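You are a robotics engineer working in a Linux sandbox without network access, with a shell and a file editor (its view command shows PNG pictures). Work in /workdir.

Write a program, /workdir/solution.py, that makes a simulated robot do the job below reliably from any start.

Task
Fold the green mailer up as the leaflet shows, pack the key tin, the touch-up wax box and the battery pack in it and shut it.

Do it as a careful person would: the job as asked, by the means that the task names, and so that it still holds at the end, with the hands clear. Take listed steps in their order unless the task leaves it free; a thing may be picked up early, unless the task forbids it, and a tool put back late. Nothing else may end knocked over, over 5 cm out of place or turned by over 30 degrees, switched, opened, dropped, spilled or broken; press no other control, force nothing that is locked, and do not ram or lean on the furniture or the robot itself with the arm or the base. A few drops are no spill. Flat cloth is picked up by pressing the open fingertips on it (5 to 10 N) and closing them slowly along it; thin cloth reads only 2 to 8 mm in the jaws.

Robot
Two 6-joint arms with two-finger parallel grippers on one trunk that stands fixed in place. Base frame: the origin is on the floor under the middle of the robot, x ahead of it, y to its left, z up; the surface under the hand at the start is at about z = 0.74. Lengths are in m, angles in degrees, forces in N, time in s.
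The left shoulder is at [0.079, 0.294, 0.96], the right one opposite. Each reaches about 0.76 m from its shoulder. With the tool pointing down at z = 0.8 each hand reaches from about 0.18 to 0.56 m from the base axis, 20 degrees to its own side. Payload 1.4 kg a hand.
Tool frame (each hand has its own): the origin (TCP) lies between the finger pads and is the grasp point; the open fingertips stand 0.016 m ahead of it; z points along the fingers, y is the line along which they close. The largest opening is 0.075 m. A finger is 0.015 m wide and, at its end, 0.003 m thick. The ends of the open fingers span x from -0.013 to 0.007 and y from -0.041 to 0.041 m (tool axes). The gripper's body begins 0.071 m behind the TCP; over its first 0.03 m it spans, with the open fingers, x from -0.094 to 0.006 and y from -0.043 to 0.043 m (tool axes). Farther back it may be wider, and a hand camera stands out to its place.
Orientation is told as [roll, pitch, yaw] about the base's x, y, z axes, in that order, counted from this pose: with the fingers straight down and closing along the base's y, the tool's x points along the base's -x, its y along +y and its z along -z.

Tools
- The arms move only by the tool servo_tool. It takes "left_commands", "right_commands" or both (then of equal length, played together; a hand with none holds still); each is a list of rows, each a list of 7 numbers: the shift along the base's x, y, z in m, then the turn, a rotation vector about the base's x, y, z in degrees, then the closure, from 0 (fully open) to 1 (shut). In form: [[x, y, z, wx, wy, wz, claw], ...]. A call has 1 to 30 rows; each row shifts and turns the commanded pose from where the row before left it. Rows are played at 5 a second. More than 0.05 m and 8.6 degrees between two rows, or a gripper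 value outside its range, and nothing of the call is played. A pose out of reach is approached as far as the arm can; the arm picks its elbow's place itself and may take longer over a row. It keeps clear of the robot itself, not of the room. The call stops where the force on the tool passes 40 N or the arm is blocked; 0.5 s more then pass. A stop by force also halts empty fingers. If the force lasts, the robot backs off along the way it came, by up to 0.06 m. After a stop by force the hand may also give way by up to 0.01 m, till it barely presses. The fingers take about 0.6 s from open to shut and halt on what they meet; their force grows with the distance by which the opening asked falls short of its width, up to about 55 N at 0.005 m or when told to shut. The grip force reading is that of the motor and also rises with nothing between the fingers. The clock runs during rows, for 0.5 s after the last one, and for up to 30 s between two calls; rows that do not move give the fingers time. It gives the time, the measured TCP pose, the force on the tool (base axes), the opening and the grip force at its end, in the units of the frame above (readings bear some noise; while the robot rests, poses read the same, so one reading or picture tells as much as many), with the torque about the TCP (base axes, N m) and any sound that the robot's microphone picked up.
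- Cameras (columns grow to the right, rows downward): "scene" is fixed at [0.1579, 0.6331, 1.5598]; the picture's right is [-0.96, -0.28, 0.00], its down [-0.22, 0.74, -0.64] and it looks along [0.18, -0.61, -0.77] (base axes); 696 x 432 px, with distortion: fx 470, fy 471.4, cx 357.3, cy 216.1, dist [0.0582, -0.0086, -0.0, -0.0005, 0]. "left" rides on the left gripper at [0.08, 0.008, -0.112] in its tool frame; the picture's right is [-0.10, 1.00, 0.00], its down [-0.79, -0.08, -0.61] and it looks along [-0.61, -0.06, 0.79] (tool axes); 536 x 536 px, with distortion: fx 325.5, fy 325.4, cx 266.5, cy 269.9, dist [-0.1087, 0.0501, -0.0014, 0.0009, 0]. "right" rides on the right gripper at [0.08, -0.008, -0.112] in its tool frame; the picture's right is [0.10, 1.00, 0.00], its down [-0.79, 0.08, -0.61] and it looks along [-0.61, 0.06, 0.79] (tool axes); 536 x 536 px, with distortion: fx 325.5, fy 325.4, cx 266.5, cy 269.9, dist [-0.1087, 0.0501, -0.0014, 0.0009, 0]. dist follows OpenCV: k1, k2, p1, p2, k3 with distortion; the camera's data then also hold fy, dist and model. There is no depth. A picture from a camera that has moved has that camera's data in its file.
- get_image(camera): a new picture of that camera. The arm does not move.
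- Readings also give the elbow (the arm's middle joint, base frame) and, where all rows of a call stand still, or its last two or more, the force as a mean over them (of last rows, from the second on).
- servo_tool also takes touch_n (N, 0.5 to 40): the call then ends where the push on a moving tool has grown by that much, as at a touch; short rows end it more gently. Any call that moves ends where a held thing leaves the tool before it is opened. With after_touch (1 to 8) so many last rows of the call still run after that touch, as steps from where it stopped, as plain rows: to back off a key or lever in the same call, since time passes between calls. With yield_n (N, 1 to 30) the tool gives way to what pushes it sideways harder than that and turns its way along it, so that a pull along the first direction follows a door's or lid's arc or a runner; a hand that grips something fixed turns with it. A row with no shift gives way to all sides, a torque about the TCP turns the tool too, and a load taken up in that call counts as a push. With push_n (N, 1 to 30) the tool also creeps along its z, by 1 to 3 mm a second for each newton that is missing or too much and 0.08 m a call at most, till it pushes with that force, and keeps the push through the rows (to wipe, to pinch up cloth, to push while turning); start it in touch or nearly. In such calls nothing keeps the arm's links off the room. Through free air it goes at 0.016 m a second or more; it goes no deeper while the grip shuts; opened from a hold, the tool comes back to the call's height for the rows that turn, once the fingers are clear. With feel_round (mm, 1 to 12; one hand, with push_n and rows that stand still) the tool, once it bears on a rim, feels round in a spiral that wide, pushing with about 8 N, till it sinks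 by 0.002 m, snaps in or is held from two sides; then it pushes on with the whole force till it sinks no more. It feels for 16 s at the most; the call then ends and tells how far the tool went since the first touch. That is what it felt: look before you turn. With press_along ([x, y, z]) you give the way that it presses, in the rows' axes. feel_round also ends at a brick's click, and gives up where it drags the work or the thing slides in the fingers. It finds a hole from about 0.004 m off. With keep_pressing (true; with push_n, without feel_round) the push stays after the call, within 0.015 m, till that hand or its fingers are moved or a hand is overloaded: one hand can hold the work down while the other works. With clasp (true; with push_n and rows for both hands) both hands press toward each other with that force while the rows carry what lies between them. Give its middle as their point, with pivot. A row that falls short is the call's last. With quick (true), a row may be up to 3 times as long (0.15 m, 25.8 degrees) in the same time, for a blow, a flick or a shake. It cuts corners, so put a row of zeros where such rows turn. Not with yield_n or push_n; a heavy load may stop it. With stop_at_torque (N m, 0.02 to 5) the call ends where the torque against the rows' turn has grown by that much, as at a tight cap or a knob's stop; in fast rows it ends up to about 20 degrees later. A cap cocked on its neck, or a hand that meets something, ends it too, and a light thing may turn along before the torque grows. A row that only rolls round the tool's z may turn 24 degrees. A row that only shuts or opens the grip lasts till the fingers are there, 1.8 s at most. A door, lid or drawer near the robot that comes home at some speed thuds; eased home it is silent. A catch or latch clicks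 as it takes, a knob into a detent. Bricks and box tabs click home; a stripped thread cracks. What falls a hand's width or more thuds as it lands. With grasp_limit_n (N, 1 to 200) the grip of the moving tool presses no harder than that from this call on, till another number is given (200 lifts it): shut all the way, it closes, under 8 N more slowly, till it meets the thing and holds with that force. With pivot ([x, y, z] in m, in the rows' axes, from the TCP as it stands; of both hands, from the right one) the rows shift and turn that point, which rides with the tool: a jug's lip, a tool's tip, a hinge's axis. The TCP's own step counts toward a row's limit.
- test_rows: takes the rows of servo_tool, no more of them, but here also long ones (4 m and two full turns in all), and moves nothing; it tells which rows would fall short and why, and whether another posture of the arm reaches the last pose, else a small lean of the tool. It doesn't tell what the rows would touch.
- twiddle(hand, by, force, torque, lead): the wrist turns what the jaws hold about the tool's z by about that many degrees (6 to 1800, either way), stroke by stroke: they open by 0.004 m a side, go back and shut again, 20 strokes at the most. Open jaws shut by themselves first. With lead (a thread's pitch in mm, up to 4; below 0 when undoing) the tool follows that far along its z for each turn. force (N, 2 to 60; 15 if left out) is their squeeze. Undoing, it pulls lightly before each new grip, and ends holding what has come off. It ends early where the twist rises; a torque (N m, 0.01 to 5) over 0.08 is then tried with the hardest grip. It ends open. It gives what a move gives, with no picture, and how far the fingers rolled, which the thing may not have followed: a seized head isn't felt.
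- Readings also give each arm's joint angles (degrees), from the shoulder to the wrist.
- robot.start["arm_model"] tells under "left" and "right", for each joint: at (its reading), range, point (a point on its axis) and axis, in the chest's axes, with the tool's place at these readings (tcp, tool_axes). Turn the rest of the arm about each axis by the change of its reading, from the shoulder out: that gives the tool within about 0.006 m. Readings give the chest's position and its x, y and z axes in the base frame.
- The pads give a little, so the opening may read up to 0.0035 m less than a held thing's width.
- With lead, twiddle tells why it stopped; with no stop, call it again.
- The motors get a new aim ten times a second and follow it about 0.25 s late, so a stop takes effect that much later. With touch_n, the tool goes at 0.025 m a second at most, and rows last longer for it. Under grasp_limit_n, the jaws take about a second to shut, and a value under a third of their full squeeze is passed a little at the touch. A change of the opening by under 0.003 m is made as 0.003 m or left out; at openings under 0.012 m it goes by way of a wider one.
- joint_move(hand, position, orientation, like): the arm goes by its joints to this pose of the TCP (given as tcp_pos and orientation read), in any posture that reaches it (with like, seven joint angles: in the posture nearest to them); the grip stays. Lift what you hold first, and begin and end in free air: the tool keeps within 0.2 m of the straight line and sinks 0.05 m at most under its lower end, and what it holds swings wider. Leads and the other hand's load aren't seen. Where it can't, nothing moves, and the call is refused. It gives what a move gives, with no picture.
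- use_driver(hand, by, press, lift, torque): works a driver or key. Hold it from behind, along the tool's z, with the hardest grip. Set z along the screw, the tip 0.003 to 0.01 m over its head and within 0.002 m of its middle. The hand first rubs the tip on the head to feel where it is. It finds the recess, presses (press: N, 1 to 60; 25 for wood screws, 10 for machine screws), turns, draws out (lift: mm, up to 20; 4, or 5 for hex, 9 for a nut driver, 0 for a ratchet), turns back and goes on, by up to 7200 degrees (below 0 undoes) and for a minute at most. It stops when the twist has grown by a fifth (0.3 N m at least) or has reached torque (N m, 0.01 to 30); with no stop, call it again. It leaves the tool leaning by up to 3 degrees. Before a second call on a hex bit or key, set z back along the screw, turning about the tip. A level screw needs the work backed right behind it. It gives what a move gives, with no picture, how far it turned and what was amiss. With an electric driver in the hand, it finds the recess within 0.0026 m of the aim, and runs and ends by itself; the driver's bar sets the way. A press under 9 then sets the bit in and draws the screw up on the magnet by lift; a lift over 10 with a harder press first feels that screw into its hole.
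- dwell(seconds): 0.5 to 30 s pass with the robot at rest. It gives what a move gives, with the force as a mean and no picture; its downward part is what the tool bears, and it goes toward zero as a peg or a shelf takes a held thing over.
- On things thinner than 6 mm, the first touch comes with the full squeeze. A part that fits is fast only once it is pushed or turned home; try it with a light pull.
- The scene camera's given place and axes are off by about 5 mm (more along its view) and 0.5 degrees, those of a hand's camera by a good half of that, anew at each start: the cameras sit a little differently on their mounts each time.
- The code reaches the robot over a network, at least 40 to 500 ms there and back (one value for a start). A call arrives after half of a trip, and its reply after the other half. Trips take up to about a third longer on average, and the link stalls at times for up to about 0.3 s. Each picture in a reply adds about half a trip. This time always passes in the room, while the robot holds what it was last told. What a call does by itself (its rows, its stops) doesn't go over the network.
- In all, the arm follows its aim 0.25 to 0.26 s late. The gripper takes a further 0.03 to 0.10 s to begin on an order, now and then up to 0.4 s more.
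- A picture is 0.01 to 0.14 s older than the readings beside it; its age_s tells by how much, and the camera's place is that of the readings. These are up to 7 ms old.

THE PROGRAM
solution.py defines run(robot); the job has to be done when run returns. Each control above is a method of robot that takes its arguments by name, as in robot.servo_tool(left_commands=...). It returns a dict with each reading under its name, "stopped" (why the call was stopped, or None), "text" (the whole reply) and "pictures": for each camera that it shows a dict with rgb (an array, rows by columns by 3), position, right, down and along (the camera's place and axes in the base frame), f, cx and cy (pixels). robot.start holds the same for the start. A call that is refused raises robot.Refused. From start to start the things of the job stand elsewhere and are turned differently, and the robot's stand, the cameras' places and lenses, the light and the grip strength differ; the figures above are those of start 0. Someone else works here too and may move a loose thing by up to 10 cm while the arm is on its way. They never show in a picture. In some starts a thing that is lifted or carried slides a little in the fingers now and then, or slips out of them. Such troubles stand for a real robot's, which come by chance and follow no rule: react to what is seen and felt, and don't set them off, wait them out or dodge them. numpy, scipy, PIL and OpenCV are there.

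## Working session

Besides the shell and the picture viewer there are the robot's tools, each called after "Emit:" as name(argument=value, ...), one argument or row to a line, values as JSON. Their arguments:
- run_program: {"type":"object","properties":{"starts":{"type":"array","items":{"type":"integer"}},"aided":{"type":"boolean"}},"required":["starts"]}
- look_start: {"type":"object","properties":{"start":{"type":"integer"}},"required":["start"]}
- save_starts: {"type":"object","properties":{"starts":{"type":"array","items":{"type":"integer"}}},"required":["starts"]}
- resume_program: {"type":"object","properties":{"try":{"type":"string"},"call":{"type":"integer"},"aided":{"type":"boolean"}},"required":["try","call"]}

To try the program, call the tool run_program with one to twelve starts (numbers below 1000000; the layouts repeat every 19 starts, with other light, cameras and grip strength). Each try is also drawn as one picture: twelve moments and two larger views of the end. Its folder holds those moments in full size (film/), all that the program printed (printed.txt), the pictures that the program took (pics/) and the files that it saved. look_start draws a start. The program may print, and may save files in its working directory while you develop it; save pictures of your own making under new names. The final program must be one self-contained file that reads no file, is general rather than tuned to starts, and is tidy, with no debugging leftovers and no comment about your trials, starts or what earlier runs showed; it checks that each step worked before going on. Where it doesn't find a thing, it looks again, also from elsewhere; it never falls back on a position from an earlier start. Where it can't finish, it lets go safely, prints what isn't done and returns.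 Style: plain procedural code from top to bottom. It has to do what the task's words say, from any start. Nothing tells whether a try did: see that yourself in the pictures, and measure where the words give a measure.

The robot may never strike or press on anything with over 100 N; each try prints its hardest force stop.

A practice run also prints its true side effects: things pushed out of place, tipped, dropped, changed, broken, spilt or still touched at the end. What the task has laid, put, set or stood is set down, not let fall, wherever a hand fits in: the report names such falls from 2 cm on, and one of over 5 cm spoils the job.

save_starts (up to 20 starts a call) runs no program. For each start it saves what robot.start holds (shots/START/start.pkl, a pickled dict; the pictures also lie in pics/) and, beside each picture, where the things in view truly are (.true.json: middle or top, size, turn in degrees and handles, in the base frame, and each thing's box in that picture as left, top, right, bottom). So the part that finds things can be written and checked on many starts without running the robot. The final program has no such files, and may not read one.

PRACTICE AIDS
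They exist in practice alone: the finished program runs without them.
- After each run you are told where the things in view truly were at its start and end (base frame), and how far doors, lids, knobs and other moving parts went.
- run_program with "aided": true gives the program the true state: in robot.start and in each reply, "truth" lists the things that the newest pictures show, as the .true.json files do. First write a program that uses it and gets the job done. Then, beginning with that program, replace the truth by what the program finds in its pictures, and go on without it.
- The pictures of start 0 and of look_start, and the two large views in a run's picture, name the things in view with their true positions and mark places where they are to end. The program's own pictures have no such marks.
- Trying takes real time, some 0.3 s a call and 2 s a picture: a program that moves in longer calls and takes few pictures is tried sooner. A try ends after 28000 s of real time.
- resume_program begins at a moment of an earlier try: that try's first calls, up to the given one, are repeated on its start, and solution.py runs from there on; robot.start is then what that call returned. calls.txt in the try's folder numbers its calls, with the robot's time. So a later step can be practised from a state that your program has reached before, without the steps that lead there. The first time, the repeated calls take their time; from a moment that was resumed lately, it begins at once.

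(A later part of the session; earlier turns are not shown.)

Emit:
resume_program(
  try="026_start3",
  call=68,
  aided=true,
)

```text
start 3: the program ran to its end; ended at 201 s after 71 calls; force stops 0; side effects: none; picture: runs/028_start3/film.png
truly, at the start (base frame, m): green mailer middle [0.325, -0.006, 0.741], turned -79.0 degrees; key tin middle [0.537, 0.262, 0.748], turned -125.0 degrees; green mailer inside top [0.329, -0.005, 0.743], turned -79.0 degrees; touch-up wax box middle [0.478, -0.2, 0.748], turned 99.0 degrees; battery pack middle [0.559, -0.153, 0.749], turned -157.0 degrees; green mailer left back ear middle [0.39, 0.13, 0.741], turned to 0.0 degrees (shut 90.0, open 0.0); green mailer left wall top middle [0.294, 0.156, 0.741], turned to 0.0 degrees (shut 90.0, open 0.0); green mailer left inner wall middle [0.287, 0.19, 0.741], turned to 0.0 degrees (shut 90.0, open 0.0); green mailer left outer wall middle [0.3, 0.122, 0.741], turned to -0.0 degrees (shut 90.0, open 0.0); green mailer left lid wing middle [0.481, 0.136, 0.741], turned to 0.0 degrees (shut 90.0, open 0.0); green mailer left front ear middle [0.215, 0.096, 0.741], turned to -0.0 degrees (shut 90.0, open 0.0); green mailer back wall middle [0.414, 0.011, 0.741], turned to -0.0 degrees (shut 90.0, open 0.0); green mailer lid middle [0.501, 0.028, 0.741], turned to -0.0 degrees (shut 90.0, open 0.0); green mailer front wall middle [0.236, -0.023, 0.741], turned to 0.0 degrees (shut 90.0, open 0.0); green mailer tuck flap middle [0.585, 0.044, 0.741], turned to -0.0 degrees (shut 90.0, open 0.0); green mailer right back ear middle [0.435, -0.108, 0.741], turned to 0.0 degrees (shut 90.0, open 0.0)
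truly, at the end (base frame, m): green mailer middle [0.355, 0.003, 0.741], turned -80.0 degrees; key tin middle [0.537, 0.262, 0.748], turned -125.0 degrees; green mailer inside top [0.359, 0.004, 0.743], turned -80.0 degrees; touch-up wax box middle [0.478, -0.2, 0.748], turned 99.0 degrees; battery pack middle [0.559, -0.153, 0.749], turned -157.0 degrees; green mailer right inner wall middle [0.389, -0.182, 0.766], turned to 44.1 degrees (shut 90.0, open 0.0); green mailer left inner wall middle [0.32, 0.199, 0.742], turned to -0.1 degrees (shut 90.0, open 0.0); green mailer left lid wing middle [0.414, 0.124, 0.861], turned to 26.8 degrees (shut 90.0, open 0.0); green mailer right wall top middle [0.385, -0.159, 0.743], turned to 4.4 degrees (shut 90.0, open 0.0); green mailer left wall top middle [0.326, 0.166, 0.742], turned to 0.1 degrees (shut 90.0, open 0.0); green mailer right front ear middle [0.289, -0.132, 0.742], turned to 1.2 degrees (shut 90.0, open 0.0); green mailer left back ear middle [0.401, 0.135, 0.77], turned to -0.9 degrees (shut 90.0, open 0.0); green mailer right outer wall middle [0.379, -0.125, 0.742], turned to 0.7 degrees (shut 90.0, open 0.0); green mailer right lid wing middle [0.464, -0.089, 0.858], turned to 0.2 degrees (shut 90.0, open 0.0); green mailer left outer wall middle [0.332, 0.131, 0.742], turned to 0.0 degrees (shut 90.0, open 0.0); green mailer right back ear middle [0.444, -0.104, 0.77], turned to -0.9 degrees (shut 90.0, open 0.0)
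truly, parts that move: green mailer left back ear turns from 90 (shut) to 0 (open) degrees: 0 at the start, -7.7 to 0.1 on the way, -0.9 at the end; green mailer left wall top turns from 90 (shut) to 0 (open) degrees: 0 at the start, 0 to 0.1 on the way, 0.1 at the end; green mailer left inner wall turns from 90 (shut) to 0 (open) degrees: 0 at the start, -0.1 to 0 on the way, -0.1 at the end; green mailer left outer wall turns from 90 (shut) to 0 (open) degrees: -0 at the start, -0.1 to 0.4 on the way, 0 at the end; green mailer left lid wing turns from 90 (shut) to 0 (open) degrees: 0 at the start, 0 to 54.7 on the way, 26.8 at the end; green mailer left front ear turns from 90 (shut) to 0 (open) degrees: -0 at the start, -0 to -0 on the way, 0 at the end; green mailer back wall turns from 90 (shut) to 0 (open) degrees: -0 at the start, -0 to 141.4 on the way, 72.4 at the end; green mailer lid turns from 90 (shut) to 0 (open) degrees: -0 at the start, -8.7 to 18.9 on the way, 5.6 at the end
13, 0.741] -88.0 0 back=100 Lwin=28 lid=4 Rtop=4
 #3 l t148 148/218 d[-11.2   9.8   0.3] box[305.   4.   0.] T[303 13 2] back=43 Lwin=25/28 Rtop=12/4
SAVED c t 152.9 call 103
 #4 s t153 151/231 d[0.5 2.9 0.4] box[305.   7.   1.] T[303 13 2] Rtop=12/4 Rinn=37/44
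 !! 162.6 None {'left_mean force': [1.75, 0.31, -0.13], 'right_mean force': [0.31, -0.09, 0.08]}
   r t163 aim[  -0.  -173.5   17.1] at[   0.2 -173.    18.1] F[-0.  0. -0.] gap2.2
  TRUE  [0.301, 0.015, 0.742] -88.0 0 back=42 Rinn=58 Rtop=6
 #5 s t166 88/138 d[-2.9  2.8  0.4] box[387.   3.   0.] T[385 11 1] Rtop=19/6 Rinn=44/57
SAVED c2 t 165.6 call 111
   l t172 aim[148.3  76.   50.8] at[149.5  79.2  51. ] F[ 9.  2. -2.] gap0.0
  TRUE  [0.386, 0.01, 0.743] -89.0 1 back=41 Lwin=41 Rinn=57 Rtop=7
   l t173 aim[135.   68.8  68. ] at[135.4  70.7  65.6] F[ 8.  1. -2.] gap0.0
  TRUE  [0.385, 0.009, 0.747] -89.0 3 back=47 Lwin=46 Rfe=2 Rinn=58 Rout=3 Rtop=7
   l t175 aim[116.8  70.1  87.7] at[118.6  71.3  84.7] F[ 5. -0. -1.] gap0.0
  TRUE  [0.384, 0.008, 0.756] -89.0 6 back=55 Lwin=38 Rinn=60 Rout=2 Rtop=8
   l t177 aim[ 92.9  70.9 100.1] at[97.4 73.  95.7] F[ 6.  1. -3.] gap0.0
  TRUE  [0.381, 0.008, 0.758] -88.0 7 back=64 Lwin=30 Rinn=61 Rout=2 Rtop=8
   l t179 aim[ 65.6  68.4 107.3] at[ 67.8  70.8 104.2] F[ 0.  2. -2.] gap0.0
  TRUE  [0.373, 0.006, 0.761] -86.0 8 back=79 Lwin=27 Rbe=-2 Rinn=62 Rout=2 Rtop=8
   l t181 aim[ 42.4  49.3 105.5] at[ 47.7  51.7 104.7] F[ 9.  1. -2.] gap0.0
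  TRUE  [0.369, 0.003, 0.759] -85.0 7 back=89 Lwin=27 lid=2 Rbe=-3 Rinn=62 Rout=2 Rtop=8
   l t182 aim[14.8 30.8 96.5] at[20.7 29.8 96.1] F[ 6. -0. -2.] gap0.0
  TRUE  [0.363, 0.004, 0.742] -83.0 0 back=102 Lwin=27 lid=3 Rinn=59 Rtop=7
   l t184 aim[-8.  20.8 83.7] at[-2.8 19.7 84.1] F[-0.  2.  1.] gap0.0
  TRUE  [0.359, 0.006, 0.742] -81.0 0 back=116 Lwin=27 lid=3 Rinn=58 Rtop=7
   l t186 aim[-25.6  20.9  65. ] at[-20.4  23.9  67.3] F[2. 6. 6.] gap0.0
  TRUE  [0.357, 0.004, 0.742] -80.0 0 back=132 Lwin=27 lid=-9 Rinn=60 Rtop=7 flap=-4
   l t188 aim[-38.7  16.8  41.2] at[-35.5  20.1  48.1] F[ 4.  4. 13.] gap0.0
  TRUE  [0.355, 0.002, 0.741] -79.0 0 back=141 Lbe=-8 Lwin=27 lid=19 Rbe=-8 Rinn=60 Rtop=7
 #6 l t193 12/193 d[ 0.6 -3.5 -0.5] box[391.   3.   2.] T[356 2 11] back=18 lid=1/6 Rtop=18/7 Rinn=44/60
 #7 r t198 62/224 d[10.4  5.5  0.3] box[360.  -5.   9.] T[355 3 10] back=18/72 lid=1/6 Rtop=12/4 Rinn=37/44
 #8 s t201 117/217 d[-2.6  1.5  0.8] box[357.  -4.   9.] T[355 3 10] Rtop=11/4 Rinn=38/44
SAVED d t 200.7 call 139
```

```bash
cd /workdir; cut -c1-150 runs/028_start3/printed.txt | head -32
```

```text
   r t112 aim[-35.  -20.   -2.7] at[-36.  -21.1   4.7] F[-5. -6. 25.] gap0.0
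 #1 l t115 68/105 d[ 1.3 -1.   2.1] box[302.   7.   3.] T[298 15 4] Rinn=37/44
 !! 120.6 None {'left_mean force': [-3.68, 0.51, 2.2], 'right_mean force': [-4.72, -3.45, 23.84]}
   l t121 aim[188.1 107.4  16.1] at[186.7 107.9  18.1] F[-3.  1.  2.] gap2.2
  TRUE  [0.298, 0.015, 0.741] -86.0 0 Lwin=35 Rinn=44
   l t124 aim[110.9 107.4 120.4] at[109.9 110.3 118.1] F[ 2. -1. -1.] gap2.2
  TRUE  [0.298, 0.015, 0.742] -86.0 0 back=56 Lwin=37 lid=4 Rinn=44
 !! 127.3 None {'left_mean force': [-1.8, 0.28, 0.75], 'right_mean force': [-4.7, -2.59, 23.6]}
 #2 l t129 90/142 d[ 0.8 -1.2  0.9] box[302.   7.   3.] T[298 15 4] back=22 Lwin=23/26 Rinn=37/44
   l t134 aim[160.1  76.   15.2] at[157.6  78.1  13.2] F[ 0.  2. -2.] gap0.0
  TRUE  [0.298, 0.015, 0.741] -86.0 0 back=19 Lwin=47 Rinn=44 Rtop=4
   l t135 aim[157.5  69.9  37.9] at[156.3  71.9  33. ] F[ 2.  2. -3.] gap0.0
  TRUE  [0.299, 0.015, 0.741] -86.0 0 back=27 Lwin=55 Rtop=4
   l t137 aim[144.   70.2  64.6] at[143.5  73.6  59.8] F[ 6.  2. -4.] gap0.0
  TRUE  [0.3, 0.014, 0.741] -87.0 0 back=42 Lwin=49 Rtop=4
   l t139 aim[125.1  68.7  84.3] at[128.7  74.   77.7] F[ 5.  2. -6.] gap0.0
  TRUE  [0.301, 0.014, 0.742] -88.0 0 back=54 Lwin=42 lid=4 Rtop=4
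   l t141 aim[ 98.6  66.8 100.6] at[103.6  73.7  92.2] F[ 7.  4. -5.] gap0.0
  TRUE  [0.302, 0.013, 0.742] -88.0 0 back=71 Lwin=28 lid=4 Rtop=4
   l t143 aim[ 71.7  65.3 110.1] at[ 77.2  69.4 103. ] F[ 6.  1. -4.] gap0.0
  TRUE  [0.303, 0.013, 0.741] -88.0 0 back=86 Lwin=28 lid=4 Rtop=4
   l t145 aim[ 44.   51.1 109.9] at[ 50.   51.4 108.9] F[ 5.  1. -2.] gap0.0
  TRUE  [0.303, 0.013, 0.741] -88.0 0 back=100 Lwin=28 lid=4 Rtop=4
 #3 l t148 148/218 d[-11.2   9.8   0.3] box[305.   4.   0.] T[303 13 2] back=43 Lwin=25/28 Rtop=12/4
SAVED c t 152.9 call 103
 #4 s t153 151/231 d[0.5 2.9 0.4] box[305.   7.   1.] T[303 13 2] Rtop=12/4 Rinn=37/44
 !! 162.6 None {'left_mean force': [1.75, 0.31, -0.13], 'right_mean force': [0.31, -0.09, 0.08]}
   r t163 aim[  -0.  -173.5   17.1] at[   0.2 -173.    18.1] F[-0.  0. -0.] gap2.2
  TRUE  [0.301, 0.015, 0.742] -88.0 0 back=42 Rinn=58 Rtop=6
 #5 s t166 88/138 d[-2.9  2.8  0.4] box[387.   3.   0.] T[385 11 1] Rtop=19/6 Rinn=44/57
SAVED c2 t 165.6 call 111
   l t172 aim[148.3  76.   50.8] at[149.5  79.2  51. ] F[ 9.  2. -2.] gap0.0
```

```bash
cd /workdir; ls runs/028_start3/film runs/028_start3/pics/*scene.png | tr '\n' ' ' | sed 's#runs/028_start3/pics/##g'
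```

```text
102_scene.png 112_scene.png 114_scene.png 116_scene.png 118_scene.png 120_scene.png 122_scene.png 128_scene.png 136_scene.png 141_scene.png 143_scene.png 145_scene.png 147_scene.png 149_scene.png 151_scene.png 153_scene.png 155_scene.png 157_scene.png 165_scene.png  runs/028_start3/film: 00_104s.png 01_119s.png 02_135s.png 03_139s.png 04_143s.png 05_153s.png 06_166s.png 07_177s.png 08_181s.png 09_185s.png 10_198s.png 11_201s.png 
```

```bash
cd /workdir; ls; ls src dev runs; wc -l src/*.py
```

```text
dev
pics
runs
shots
solution.py
src
start0
v
dev:
base.py
cal0.py
calfit.pkl
dry.py
e1.py
e2.py
e3.py
e4.py
e5.py
e6.py
e7.py
fit0.py
flat.py
geo.py
kin.py
mk.sh
move.py
ortho.npy
ov.py
rect.py
sheet.py
t.py
tops.py

runs:
002_start3
003_start3
004_start14
004_start3
004_start8
005_start8
006_start3
007_start3
008_start3
009_start3
010_start3
011_start3
012_start3
013_start3
014_start3
015_start3
016_start3
017_start3
018_start0
018_start10
018_start13
018_start3
019_start3
020_start3
021_start3
022_start3
023_start3
024_start3
025_start3
026_start3
027_start3
028_start3

src:
a_kin.py
b_model.py
c_vision.py
d_motion.py
dry.py
dry_hooks.py
e1.py
e2.py
e3.py
e4.py
e5.py
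e_find.py
f_fold.py
mk.sh
t1.py
t2.py
t3.py
t4.py
x_dev.py
  123 src/a_kin.py
  138 src/b_model.py
  225 src/c_vision.py
  141 src/d_motion.py
   97 src/dry.py
   11 src/dry_hooks.py
    7 src/e1.py
   10 src/e2.py
   20 src/e3.py
   10 src/e4.py
    9 src/e5.py
   99 src/e_find.py
  182 src/f_fold.py
   15 src/t1.py
    8 src/t2.py
   23 src/t3.py
   12 src/t4.py
   62 src/x_dev.py
 1192 total
```

```bash
cd /workdir/src; cat a_kin.py b_model.py c_vision.py
```

```text
"""Folds the green mailer, packs the three things in it and shuts it.

Lengths are in mm and angles in degrees; metres appear only in the robot's calls.
The mailer's frame has its origin under the middle of its base, x toward the lid, y to the left.
"""
from types import SimpleNamespace

import cv2
import numpy as np
from scipy import ndimage
from scipy.spatial.transform import Rotation

S = SimpleNamespace()

HANDS = ("left", "right")
SIDE = {"left": 1, "right": -1}
OTHER = {"left": "right", "right": "left"}
TABLE = 740.0
DOWN = np.diag([-1.0, 1.0, -1.0])
TIP = np.array([0.0, 0.0, 16.0])
OPENING = 75.0
RAD = np.pi / 180


class Trouble(Exception):
    pass


# ---------------------------------------------------------------- rotations and arms

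def vec(*v):
    return np.array(v, float)


def unit(v):
    return np.asarray(v, float) / np.linalg.norm(v)


def turn(w):
    """Matrix of the rotation vector w."""
    return cv2.Rodrigues(np.asarray(w, float) * RAD)[0]


def turn_of(R):
    return Rotation.from_matrix(R).as_rotvec(degrees=True)


def rx(a):
    return turn([a, 0, 0])


def ry(a):
    return turn([0, a, 0])


def rz(a):
    return turn([0, 0, a])


JOINT_RANGE = np.array([[-148, 173], [-88, 118], [2, 175], [-88, 88], [2, 178], [-118, 118]], float)


def arm_chain(h, q):
    """TCP, tool axes, and a point and the direction of each joint's axis at the angles q."""
    s = SIDE[h]
    points = np.array([[60, 300, 919.1], [80, 300, 960], [80, 300, 1224], [20, 300, 1469],
                       [-19.5, 300, 1543], [20, 264.7, 1543]]) * [1, s, 1]
    axes = np.array([[0, 0, -s], [0, 1, 0], [0, 1, 0], [0, 1, 0], [-s, 0, 0], [0, 1, 0]], float)
    R, t = np.eye(3), np.zeros(3)
    for j in range(6):
        points[j], axes[j] = t + R @ points[j], R @ axes[j]
        step = turn(axes[j] * q[j])
        R, t = step @ R, points[j] + step @ (t - points[j])
    return t + R @ [64, 133.7 * s, 1543], R @ [[1, 0, 0], [0, 0, -s], [0, s, 0]], points, axes


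def arm_pose(h, q):
    return arm_chain(h, q)[:2]


def arm_angles(h, p, R):
    """Joint angles for a tool pose, and how far they are inside the arm's range."""
    mirror = np.diag([1.0, SIDE[h], 1.0])
    R = mirror @ R @ mirror
    wrist = mirror @ p - R @ [44, 0, 166.3] - [60, 300, 960]
    q1 = -np.arctan2(wrist[1], wrist[0]) / RAD
    R = rz(q1) @ R
    q5 = np.arccos(np.clip(-R[1, 2], -1, 1)) / RAD
    pitch = np.arctan2(R[0, 2], R[2, 2]) / RAD % 360
    roll = (ry(pitch) @ rx(-q5)).T @ R @ rx(-90)
    x = np.hypot(*wrist[:2]) - 20 - 74 * np.sin(pitch * RAD)
    z = wrist[2] - 74 * np.cos(pitch * RAD)
    upper, fore = 264.0, np.hypot(60, 245)
    bend = np.arccos(np.clip((x * x + z * z - upper ** 2 - fore ** 2) / (2 * upper * fore), -1, 1))
    q2 = (np.arctan2(x, z) - np.arctan2(fore * np.sin(bend), upper + fore * np.cos(bend))) / RAD
    q3 = (bend + np.arctan2(60, 245)) / RAD
    q = vec(q1, q2, q3, pitch - q2 - q3, q5, np.arctan2(roll[0, 2], roll[0, 0]) / RAD)
    spare = min((q - JOINT_RANGE[:, 0]).min(), (JOINT_RANGE[:, 1] - q).min(), upper + fore - np.hypot(x, z) - 4)
    return q, spare


def block(x, y, z):
    return np.array([[a, b, c] for a in x for b in y for c in z], float)


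def tube(a, b, radius):
    along = unit(b - a)
    u = unit(np.cross(along, [0.3, 0.5, 0.8]))
    ring = [np.cos(t) * u + np.sin(t) * np.cross(along, u) for t in np.arange(10) * np.pi / 5]
    return np.vstack([a + (b - a) * k + radius * np.array(ring) for k in np.linspace(0, 1, 6)])


def arm_parts(h, q, gap):
    """Convex point sets that cover the fingers, the gripper and the arm."""
    p, R, points, axes = arm_chain(h, q)
    parts = [np.vstack([block((back, 6), (s * gap / 2, s * (gap / 2 + thick)), (z,))
                        for z, back, thick in ((16, -6, 2), (-40, -50, 21), (-66, -94, 28))]) for s in (1, -1)]
    parts += [block((-94, 6), (-45, 45), (-101, -66)), tube(vec(-44, 0, -100), vec(-44, 0, -200), 33),
              block((-14, 40, 102), (-20, 20), (-136, -108))]
    wrist = p - R @ [44, 0, 166.3]
    return [part @ R.T + p for part in parts] + [
        tube(wrist - 35 * axes[4], wrist + 90 * axes[4], 34), tube(wrist, points[3], 42),
        tube(points[3], points[2], 50), tube(points[2], points[1], 50)]


# ---------------------------------------------------------------- the mailer

HALF_CARD = 1.4


def cut_out():
    """Each panel as its parent, a point and the direction of its hinge, and its outline in the flat blank."""
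    def mirrored(points):
        return [(x, -y) for x, y in points[::-1]]

    def whole(points):
        return points + mirrored(points)

    panels = {
        "base": (None, None, None, whole([(-59, 98.3), (59, 98.3)])),
        "front": ("base", (-59, 0), (0, 1), whole([(-121.8, 10), (-121.8, 95.1), (-59, 95.1)])),
        "back": ("base", (59, 0), (0, -1), whole([(59, 95.1), (119.5, 95.1), (122.1, 88)])),
        "lid": ("back", (122.1, 0), (0, -1), whole([(122.1, 87.2), (236.3, 87.2)])),
        "flap": ("lid", (236.3, 0), (0, -1),
                 whole([(236.3, 82.5), (273, 82.5), (283, 79.5), (290.2, 71.7), (293, 62)]))}
    ear = [(63, 95.1), (63, 147), (66, 150), (104, 150), (117.7, 124), (119.7, 95.1)]
    wing = [(123.5, 87.2), (129, 105), (141, 120), (157, 132.3), (173, 141.1), (210, 141.1), (228.6, 87.2)]
    for h, s in SIDE.items():
        for name, parent, outline in (
                ("front ear", "front", [(-x, y) for x, y in ear[::-1]]),
                ("back ear", "back", ear),
                ("outer", "base", [(-59.5, 98.3), (-59.5, 161.4), (59.5, 161.4), (59.5, 98.3)]),
                ("top", h + " outer", [(-56, 161.4), (-55.6, 168.2), (55.6, 168.2), (56, 161.4)]),
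                ("inner", h + " top", [(-55.6, 168.2), (-52.5, 229.6), (52.5, 229.6), (55.6, 168.2)]),
                ("wing", "lid", wing)):
            panels[h + " " + name] = (parent, (0, s * outline[0][1]), (s, 0), outline if s > 0 else mirrored(outline))
    return panels


PANELS = cut_out()
NAMES = list(PANELS)
OUTLINES = [np.array(PANELS[name][3], float) for name in NAMES]


def lineage(name):
    return [] if name is None else [name] + lineage(PANELS[name][0])


CARRIES = np.array([[a in lineage(b) for b in NAMES] for a in NAMES])


def inside(points, outline, margin=0.0):
    """Which points lie within a convex outline, by at least the margin."""
    sides = np.roll(outline, -1, 0) - outline
    sides = sides / np.linalg.norm(sides, axis=1)[:, None]
    d = points[..., None, :] - outline
    return (d[..., 0] * sides[:, 1] - d[..., 1] * sides[:, 0] >= margin).all(-1)


def outline_marks():
    """Points along all outlines: place, outward direction, panel, and the hinge they lie on (0 on a cut edge)."""
    marks = []
    for i, outline in enumerate(OUTLINES):
        for a, b in zip(outline, np.roll(outline, -1, 0)):
            length = np.linalg.norm(b - a)
            count = int((length - 3) / 4)
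            for k in range(count):
                t = (b - a) / length
                p, out = a + t * (1.5 + (length - 3) * (k + 0.5) / count), vec(-t[1], t[0])
                beyond = [j for j, other in enumerate(OUTLINES) if j != i and inside(p + out, other)]
                notch = p[0] < -120 and abs(p[1]) < 10
                tab = abs(p[1]) > 229 and 18 < abs(p[0]) < 42
                if not (notch or tab):
                    marks.append((*p, *out, i, max(i, beyond[0]) if beyond else 0))
    marks = np.array(marks)
    return marks[:, :2], marks[:, 2:4], marks[:, 4].astype(int), marks[:, 5].astype(int)


MARK_AT, MARK_OUT, MARK_PANEL, MARK_HINGE = outline_marks()

# The estimate holds the mailer's place, its hinge angles and the errors of the arms and the cameras.
PLACE = np.arange(3)
ANGLE = {name: 2 + i for i, name in enumerate(NAMES) if i}
OFFSET = {"left": 19 + np.arange(6), "right": 25 + np.arange(6)}
SAG = {"left": 31 + np.arange(6), "right": 37 + np.arange(6)}
MOUNT = {"left": 43 + np.arange(6), "right": 49 + np.arange(6), "scene": 55 + np.arange(6)}
SAG_SPREAD = vec(0.25, 0.3, 0.35, 0.5, 0.4, 0.5)


def begin_estimate():
    spread = np.full(61, 0.15)
    spread[PLACE] = 20, 20, 5
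    for h in HANDS:
        spread[OFFSET[h]] = 1, 0.8, 1, 2.5, 1.4, 2
        spread[SAG[h]] = SAG_SPREAD
        spread[MOUNT[h]] = 0.25, 0.25, 0.25, 2, 2, 2
    spread[MOUNT["scene"]] = 0.4, 0.4, 0.4, 4, 4, 6
    S.x, S.cov = np.zeros(61), np.diag(spread ** 2)
    S.seen_at = {h: np.zeros(6) for h in HANDS}


def angle(name):
    return S.x[ANGLE[name]]


def expect(name, value, spread):
    i = ANGLE[name]
    S.x[i] = value
    S.cov[i, :] = S.cov[:, i] = 0
    S.cov[i, i] = spread ** 2


def may_have_moved(shift, yaw):
    S.cov[PLACE, PLACE] += vec(shift, shift, yaw) ** 2


def mailer_frame(x=None):
    x = S.x if x is None else x
    return vec(x[0], x[1], TABLE), rz(x[2])


def panel_frames(x):
    """Origin and axes of each panel's mid-plane in the base frame, for points given as in the flat blank."""
    origin, R = mailer_frame(x)
    frames = {"base": (origin + [0, 0, HALF_CARD], R)}
    for name in NAMES[1:]:
        parent, point, axis, _ = PANELS[name]
        t, R = frames[parent]
        fold, point = turn(vec(*axis, 0) * x[ANGLE[name]]), vec(*point, 0)
        frames[name] = t + R @ (point - fold @ point), R @ fold
    return frames


def on_panel(name, point, angles=None):
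    """Where a point of a panel is in the mailer's frame, with some of the hinges set to other angles."""
    x = S.x.copy()
    x[PLACE] = 0
    for hinge, value in (angles or {}).items():
        x[ANGLE[hinge]] = value
    t, R = panel_frames(x)[name]
    return t + R @ np.asarray(point, float) - [0, 0, TABLE]


# ---------------------------------------------------------------- seeing the mailer

def read_pose(reply, h):
    R = Rotation.from_euler("xyz", reply[h + "_orientation"], degrees=True).as_matrix() @ DOWN
    return np.array(reply[h + "_tcp_pos"]) * 1000, R


def make_shot(reply, name):
    """A picture with its camera's data, its green parts and the arms' readings."""
    data = reply["pictures"][name]
    rgb = cv2.GaussianBlur(data["rgb"].astype(np.float32), (0, 0), 0.8)
    excess = rgb[..., 1] - rgb[..., 0]
    green = np.clip((excess / (rgb[..., 1] + rgb[..., 0] + 8) - 0.02) / 0.09, 0, 1) * (rgb[..., 1] > 0.97 * rgb[..., 2])
    shot = SimpleNamespace(
        name=name, rgb=rgb, excess=excess, green=green.astype(np.float32), lens=data,
        place=np.array(data["position"]) * 1000, axes=np.array([data["right"], data["down"], data["along"]]).T,
        q={h: arm_angles(h, *read_pose(S.reply, h))[0] for h in HANDS},
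        gap={h: S.reply[h + "_finger_gap"] * 1000 for h in HANDS})
    if name in HANDS:
        keep = sag_kept(name, shot.q[name])
        i = SAG[name]
        S.x[i] *= keep
        S.cov[i, :] *= keep
        S.cov[:, i] *= keep
        S.cov[i, i] += (1 - keep ** 2) * SAG_SPREAD ** 2 + 0.08 ** 2
        S.seen_at[name] = shot.q[name]
    return shot


def take(name):
    return make_shot(S.robot.get_image(camera=name), name)


def sag_kept(h, q):
    return np.exp(-np.linalg.norm((q - S.seen_at[h]) * [1, 1, 1, 1, 1, 0.5]) / 70)


def joint_error(h, q, x=None):
    x = S.x if x is None else x
    return x[OFFSET[h]] + x[SAG[h]] * sag_kept(h, q)


def twists(points, axes):
    return np.hstack([np.cross(points, axes), axes]) * RAD


def camera_of(shot, x):
    """The camera's true place and axes, and how each unknown moves it (as a twist)."""
    place, axes, moves = shot.place, shot.axes, np.zeros((len(x), 6))
    if shot.name in HANDS:
        h, q = shot.name, shot.q[shot.name]
        p0, R0 = arm_pose(h, q)
        p1, R1, points, joint_axes = arm_chain(h, q + joint_error(h, q, x))
        place, axes = p1 + R1 @ R0.T @ (place - p0), R1 @ R0.T @ axes
        moves[OFFSET[h]] = twists(points, joint_axes)
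        moves[SAG[h]] = moves[OFFSET[h]] * sag_kept(h, q)
    i = MOUNT[shot.name]
    place = place + axes @ x[i[3:]]
    moves[i[:3]], moves[i[3:], :3] = twists(place, axes.T), axes.T
    return place, axes @ turn(x[i[:3]]), moves


def project(shot, camera, points):
    local = (points - camera[0]) @ camera[1]
    u, v = (local[..., k] / np.maximum(local[..., 2], 1) for k in (0, 1))
    k1, k2, p1, p2, k3 = shot.lens["dist"]
    r2 = np.minimum(u * u + v * v, 2.0)
    scale = 1 + r2 * (k1 + r2 * (k2 + r2 * k3))
    return np.stack([shot.lens["f"] * (u * scale + 2 * p1 * u * v + p2 * (r2 + 2 * u * u)) + shot.lens["cx"],
                     shot.lens["fy"] * (v * scale + 2 * p2 * u * v + p1 * (r2 + 2 * v * v)) + shot.lens["cy"]], -1)


def sample(image, pixels):
    pixels = np.clip(pixels, -9, 9999).astype(np.float32)
    flat = pixels.reshape(len(pixels), -1, 2)
    return cv2.remap(image, flat[..., 0], flat[..., 1], cv2.INTER_LINEAR).reshape(pixels.shape[:-1] + image.shape[2:])


def clear_view(shot):
    """1 where neither arm covers the picture."""
    camera = camera_of(shot, S.x)
    mask = np.ones(shot.green.shape, np.uint8)
    for h in HANDS:
        parts = arm_parts(h, shot.q[h] + joint_error(h, shot.q[h]), shot.gap[h])
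        for part in parts[:4] if h == shot.name else parts:
            part = part[(part - camera[0]) @ camera[1][:, 2] > 25]
            if len(part) > 2:
                cv2.fillConvexPoly(mask, cv2.convexHull(np.clip(project(shot, camera, part), -3e3, 3e3).astype(np.int32)), 0)
    return cv2.erode(mask, np.ones((11, 11), np.uint8), borderValue=0).astype(np.float32)


def visible_edges(shot, x, panels):
    """The outline marks of these panels that the camera should see: pixel, outward direction, panel, and how
    each unknown shifts them along that direction."""
    camera = camera_of(shot, x)
    frames = list(panel_frames(x).values())
    origins, axes = np.array([f[0] for f in frames]), np.array([f[1] for f in frames])
    folded = np.r_[True, x[3:19] > 40]
    use = np.flatnonzero(panels[MARK_PANEL] & folded[MARK_HINGE])
    panel, R = MARK_PANEL[use], axes[MARK_PANEL[use]]
    points = origins[panel] + np.einsum("nij,nj->ni", R[:, :, :2], MARK_AT[use])
    out = np.einsum("nij,nj->ni", R[:, :, :2], MARK_OUT[use])
    rays = camera[0] - points
    facing = (rays * R[:, :, 2]).sum(1) / np.linalg.norm(rays, axis=1)
    points = points + HALF_CARD * np.sign(facing)[:, None] * R[:, :, 2]
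    pixels = project(shot, camera, points)
    good = (np.abs(facing) > 0.2) & (-rays @ camera[1][:, 2] > 40) & ((MARK_HINGE[use] == 0) | (facing < 0))
    if good.any():
        good &= sample(shot.clear, pixels) > 0.9
    for i, outline in enumerate(OUTLINES):
        a, b = (points - origins[i]) @ axes[i], (camera[0] - origins[i]) @ axes[i]
        share = a[:, 2] / (a[:, 2] - b[2] + 1e-9)
        hit = (a + (b - a) * share[:, None])[:, :2]
        good &= ~((share > 0) & (share < 1) & (panel != i) & inside(hit, outline, -1.5))
    points, pixels, out, panel, normal = points[good], pixels[good], out[good], panel[good], R[good, :, 2]
    slopes = np.stack([project(shot, camera, points + 0.1 * e) - pixels for e in np.eye(3)], -1) * 10
    across = np.einsum("nij,nj->ni", slopes, np.cross(normal, out))[:, ::-1] * [1, -1]
    across *= (np.sign(np.einsum("ni,nij,nj->n", across, slopes, out)) / (np.linalg.norm(across, axis=1) + 1e-9))[:, None]
    g = np.einsum("ni,nij->nj", across, slopes)
    lines = np.hstack([g, np.cross(points, g)])
    J = -lines @ camera[2].T
    J[:, :2] = g[:, :2]
    J[:, 2] = lines @ twists(origins[:1], axes[:1, :, 2])[0]
    for i, name in enumerate(NAMES[1:], 1):
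        _, point, axis, _ = PANELS[name]
        hinge = twists(origins[i] + axes[i] @ vec(*point, 0), axes[i] @ vec(*axis, 0))
        J[:, ANGLE[name]] = lines @ hinge * CARRIES[i, panel]
    return pixels, across, panel, J


def edge_profile(shot, pixels, across, reach):
    """How much the picture looks like green ending, at each whole pixel from -reach to reach across the edges."""
    path = pixels[:, None] + across[:, None] * np.arange(-reach - 3, reach + 4)[:, None]
    green, excess, clear = sample(shot.green, path), sample(shot.excess, path), sample(shot.clear, path)
    drop = np.minimum(green[:, :-6], green[:, 1:-5]) - np.minimum(green[:, 4:-2], green[:, 5:-1])
    return np.maximum(drop, 0) * clear[:, 3:-3], excess[:, 2:-4] - excess[:, 4:-2]


def search_edges(shot, panels):
    """The best start for a fit among all estimates that the present uncertainty allows."""
    pixels, across, _, J = visible_edges(shot, S.x, panels)
    if len(J) < 8:
        return S.x
    values, vectors = np.linalg.eigh(S.cov)
    root = vectors * np.sqrt(np.maximum(values, 0))
    _, sizes, ways = np.linalg.svd(J @ root, full_matrices=False)
    root = root @ ways[:max(1, (sizes > 0.15 * np.sqrt(len(J))).sum())].T
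    shifts = J @ root
    width = np.median(np.linalg.norm(shifts, axis=1))
    reach = int(np.clip(3 * np.linalg.norm(shifts, axis=1).max(), 6, 90))
    profile = edge_profile(shot, pixels, across, reach)[0]
    tries, rng = np.zeros((1, root.shape[1])), np.random.default_rng(0)
    for spread in (1.2, 0.6, 0.35, 0.2, 0.12, 0.07, 0.04):
        blur = max(1.0, 0.35 * spread * width)
        score = np.minimum(ndimage.gaussian_filter1d(profile, blur, axis=1) * max(1, 0.6 * blur), 1)
        score[:, [0, -1]] = 0
        tries = np.vstack([tries, tries[rng.integers(len(tries), size=1500)] + rng.normal(0, spread, (1500, root.shape[1]))])
        at = np.clip(np.rint(tries @ shifts.T).astype(int) + reach, 0, 2 * reach)
        total = score[np.arange(len(J)), at].sum(1) - 0.8 * (tries ** 2).sum(1)
        tries = tries[np.argsort(-total)[:25]]
    return S.x + root @ tries[0]


def fit_edges(shot, panels):
    """Fits the estimate to the edges of these panels. Gives it with its covariance, and how many marks of each
    panel were found and were to be seen."""
    x, prior = search_edges(shot, panels), np.linalg.inv(S.cov + 1e-9 * np.eye(len(S.x)))
    for reach in (9, 6, 4, 3):
        pixels, across, panel, J = visible_edges(shot, x, panels)
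        if len(J) < 8:
            return S.x, S.cov, np.zeros(len(NAMES)), np.zeros(len(NAMES))
        profile, slope = edge_profile(shot, pixels, across, reach)
        rows, steps = np.arange(len(J)), np.arange(-reach, reach + 1)
        k = np.clip((slope * (profile > 0.45) * np.exp(-0.7 * (steps / reach) ** 2)).argmax(1), 1, 2 * reach - 1)
        before, peak, after = slope[rows, k - 1], slope[rows, k], slope[rows, k + 1]
        found = (profile[rows, k] > 0.45) & (peak >= np.maximum(before, after)) & (peak > 2)
        miss = steps[k] + (after - before) / (2 * np.maximum(2 * peak - before - after, 1e-3)) * found
        step = np.zeros(len(x))
        for _ in range(4):
            weight = found / (1 + ((miss - J @ step) / (0.35 * reach)) ** 2) / 1.6 ** 2
            information = prior + J.T @ (J * weight[:, None])
            step = np.linalg.solve(information, J.T @ (weight * miss) - prior @ (x - S.x))
        x = x + step
    found &= np.abs(miss - J @ step) < 1.8
    return x, np.linalg.inv(information), np.bincount(panel, found, len(NAMES)), np.bincount(panel, None, len(NAMES))


def scan_hinge(shot, name, low, high, panels):
    """The angle of a hinge at which the picture shows most of the edges that it carries."""
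    x, scores = S.x.copy(), []
    values = np.arange(low, high + 0.1, 1.5)
    for x[ANGLE[name]] in values:
        pixels, across, _, _ = visible_edges(shot, x, panels & CARRIES[NAMES.index(name)])
        scores.append((edge_profile(shot, pixels, across, 2)[0].max(1) - 0.15).sum() if len(pixels) else 0)
    return values[np.argmax(scores)], max(scores)


def track(shot, unsure=None):
    """Brings the estimate up to date with a picture. unsure gives hinges with the ranges to search them in."""
    shot.clear = clear_view(shot)
    unsure = unsure or {}
    sure = ~CARRIES[[NAMES.index(name) for name in unsure]].any(0)
    if unsure:
        before = S.x
        S.x = fit_edges(shot, sure)[0]
        for k, (name, (low, high)) in enumerate(unsure.items()):
            later = CARRIES[[NAMES.index(n) for n in list(unsure)[k + 1:]]].any(0)
            value, score = scan_hinge(shot, name, low, high, ~later)
            if score > 4:
                before[ANGLE[name]] = value
            expect(name, before[ANGLE[name]], 3 if score > 4 else (high - low) / 4)
        S.x = before
    S.x, S.cov, found, shown = fit_edges(shot, np.ones(len(NAMES), bool))
    return dict(zip(NAMES, found)), dict(zip(NAMES, shown))


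def look(name, unsure=None):
    return track(take(name), unsure)


def correct(J, miss, spread):
    gain = S.cov @ J.T @ np.linalg.inv(J @ S.cov @ J.T + np.eye(len(miss)) * spread ** 2)
    S.x, S.cov = S.x + gain @ miss, S.cov - gain @ J @ S.cov
```

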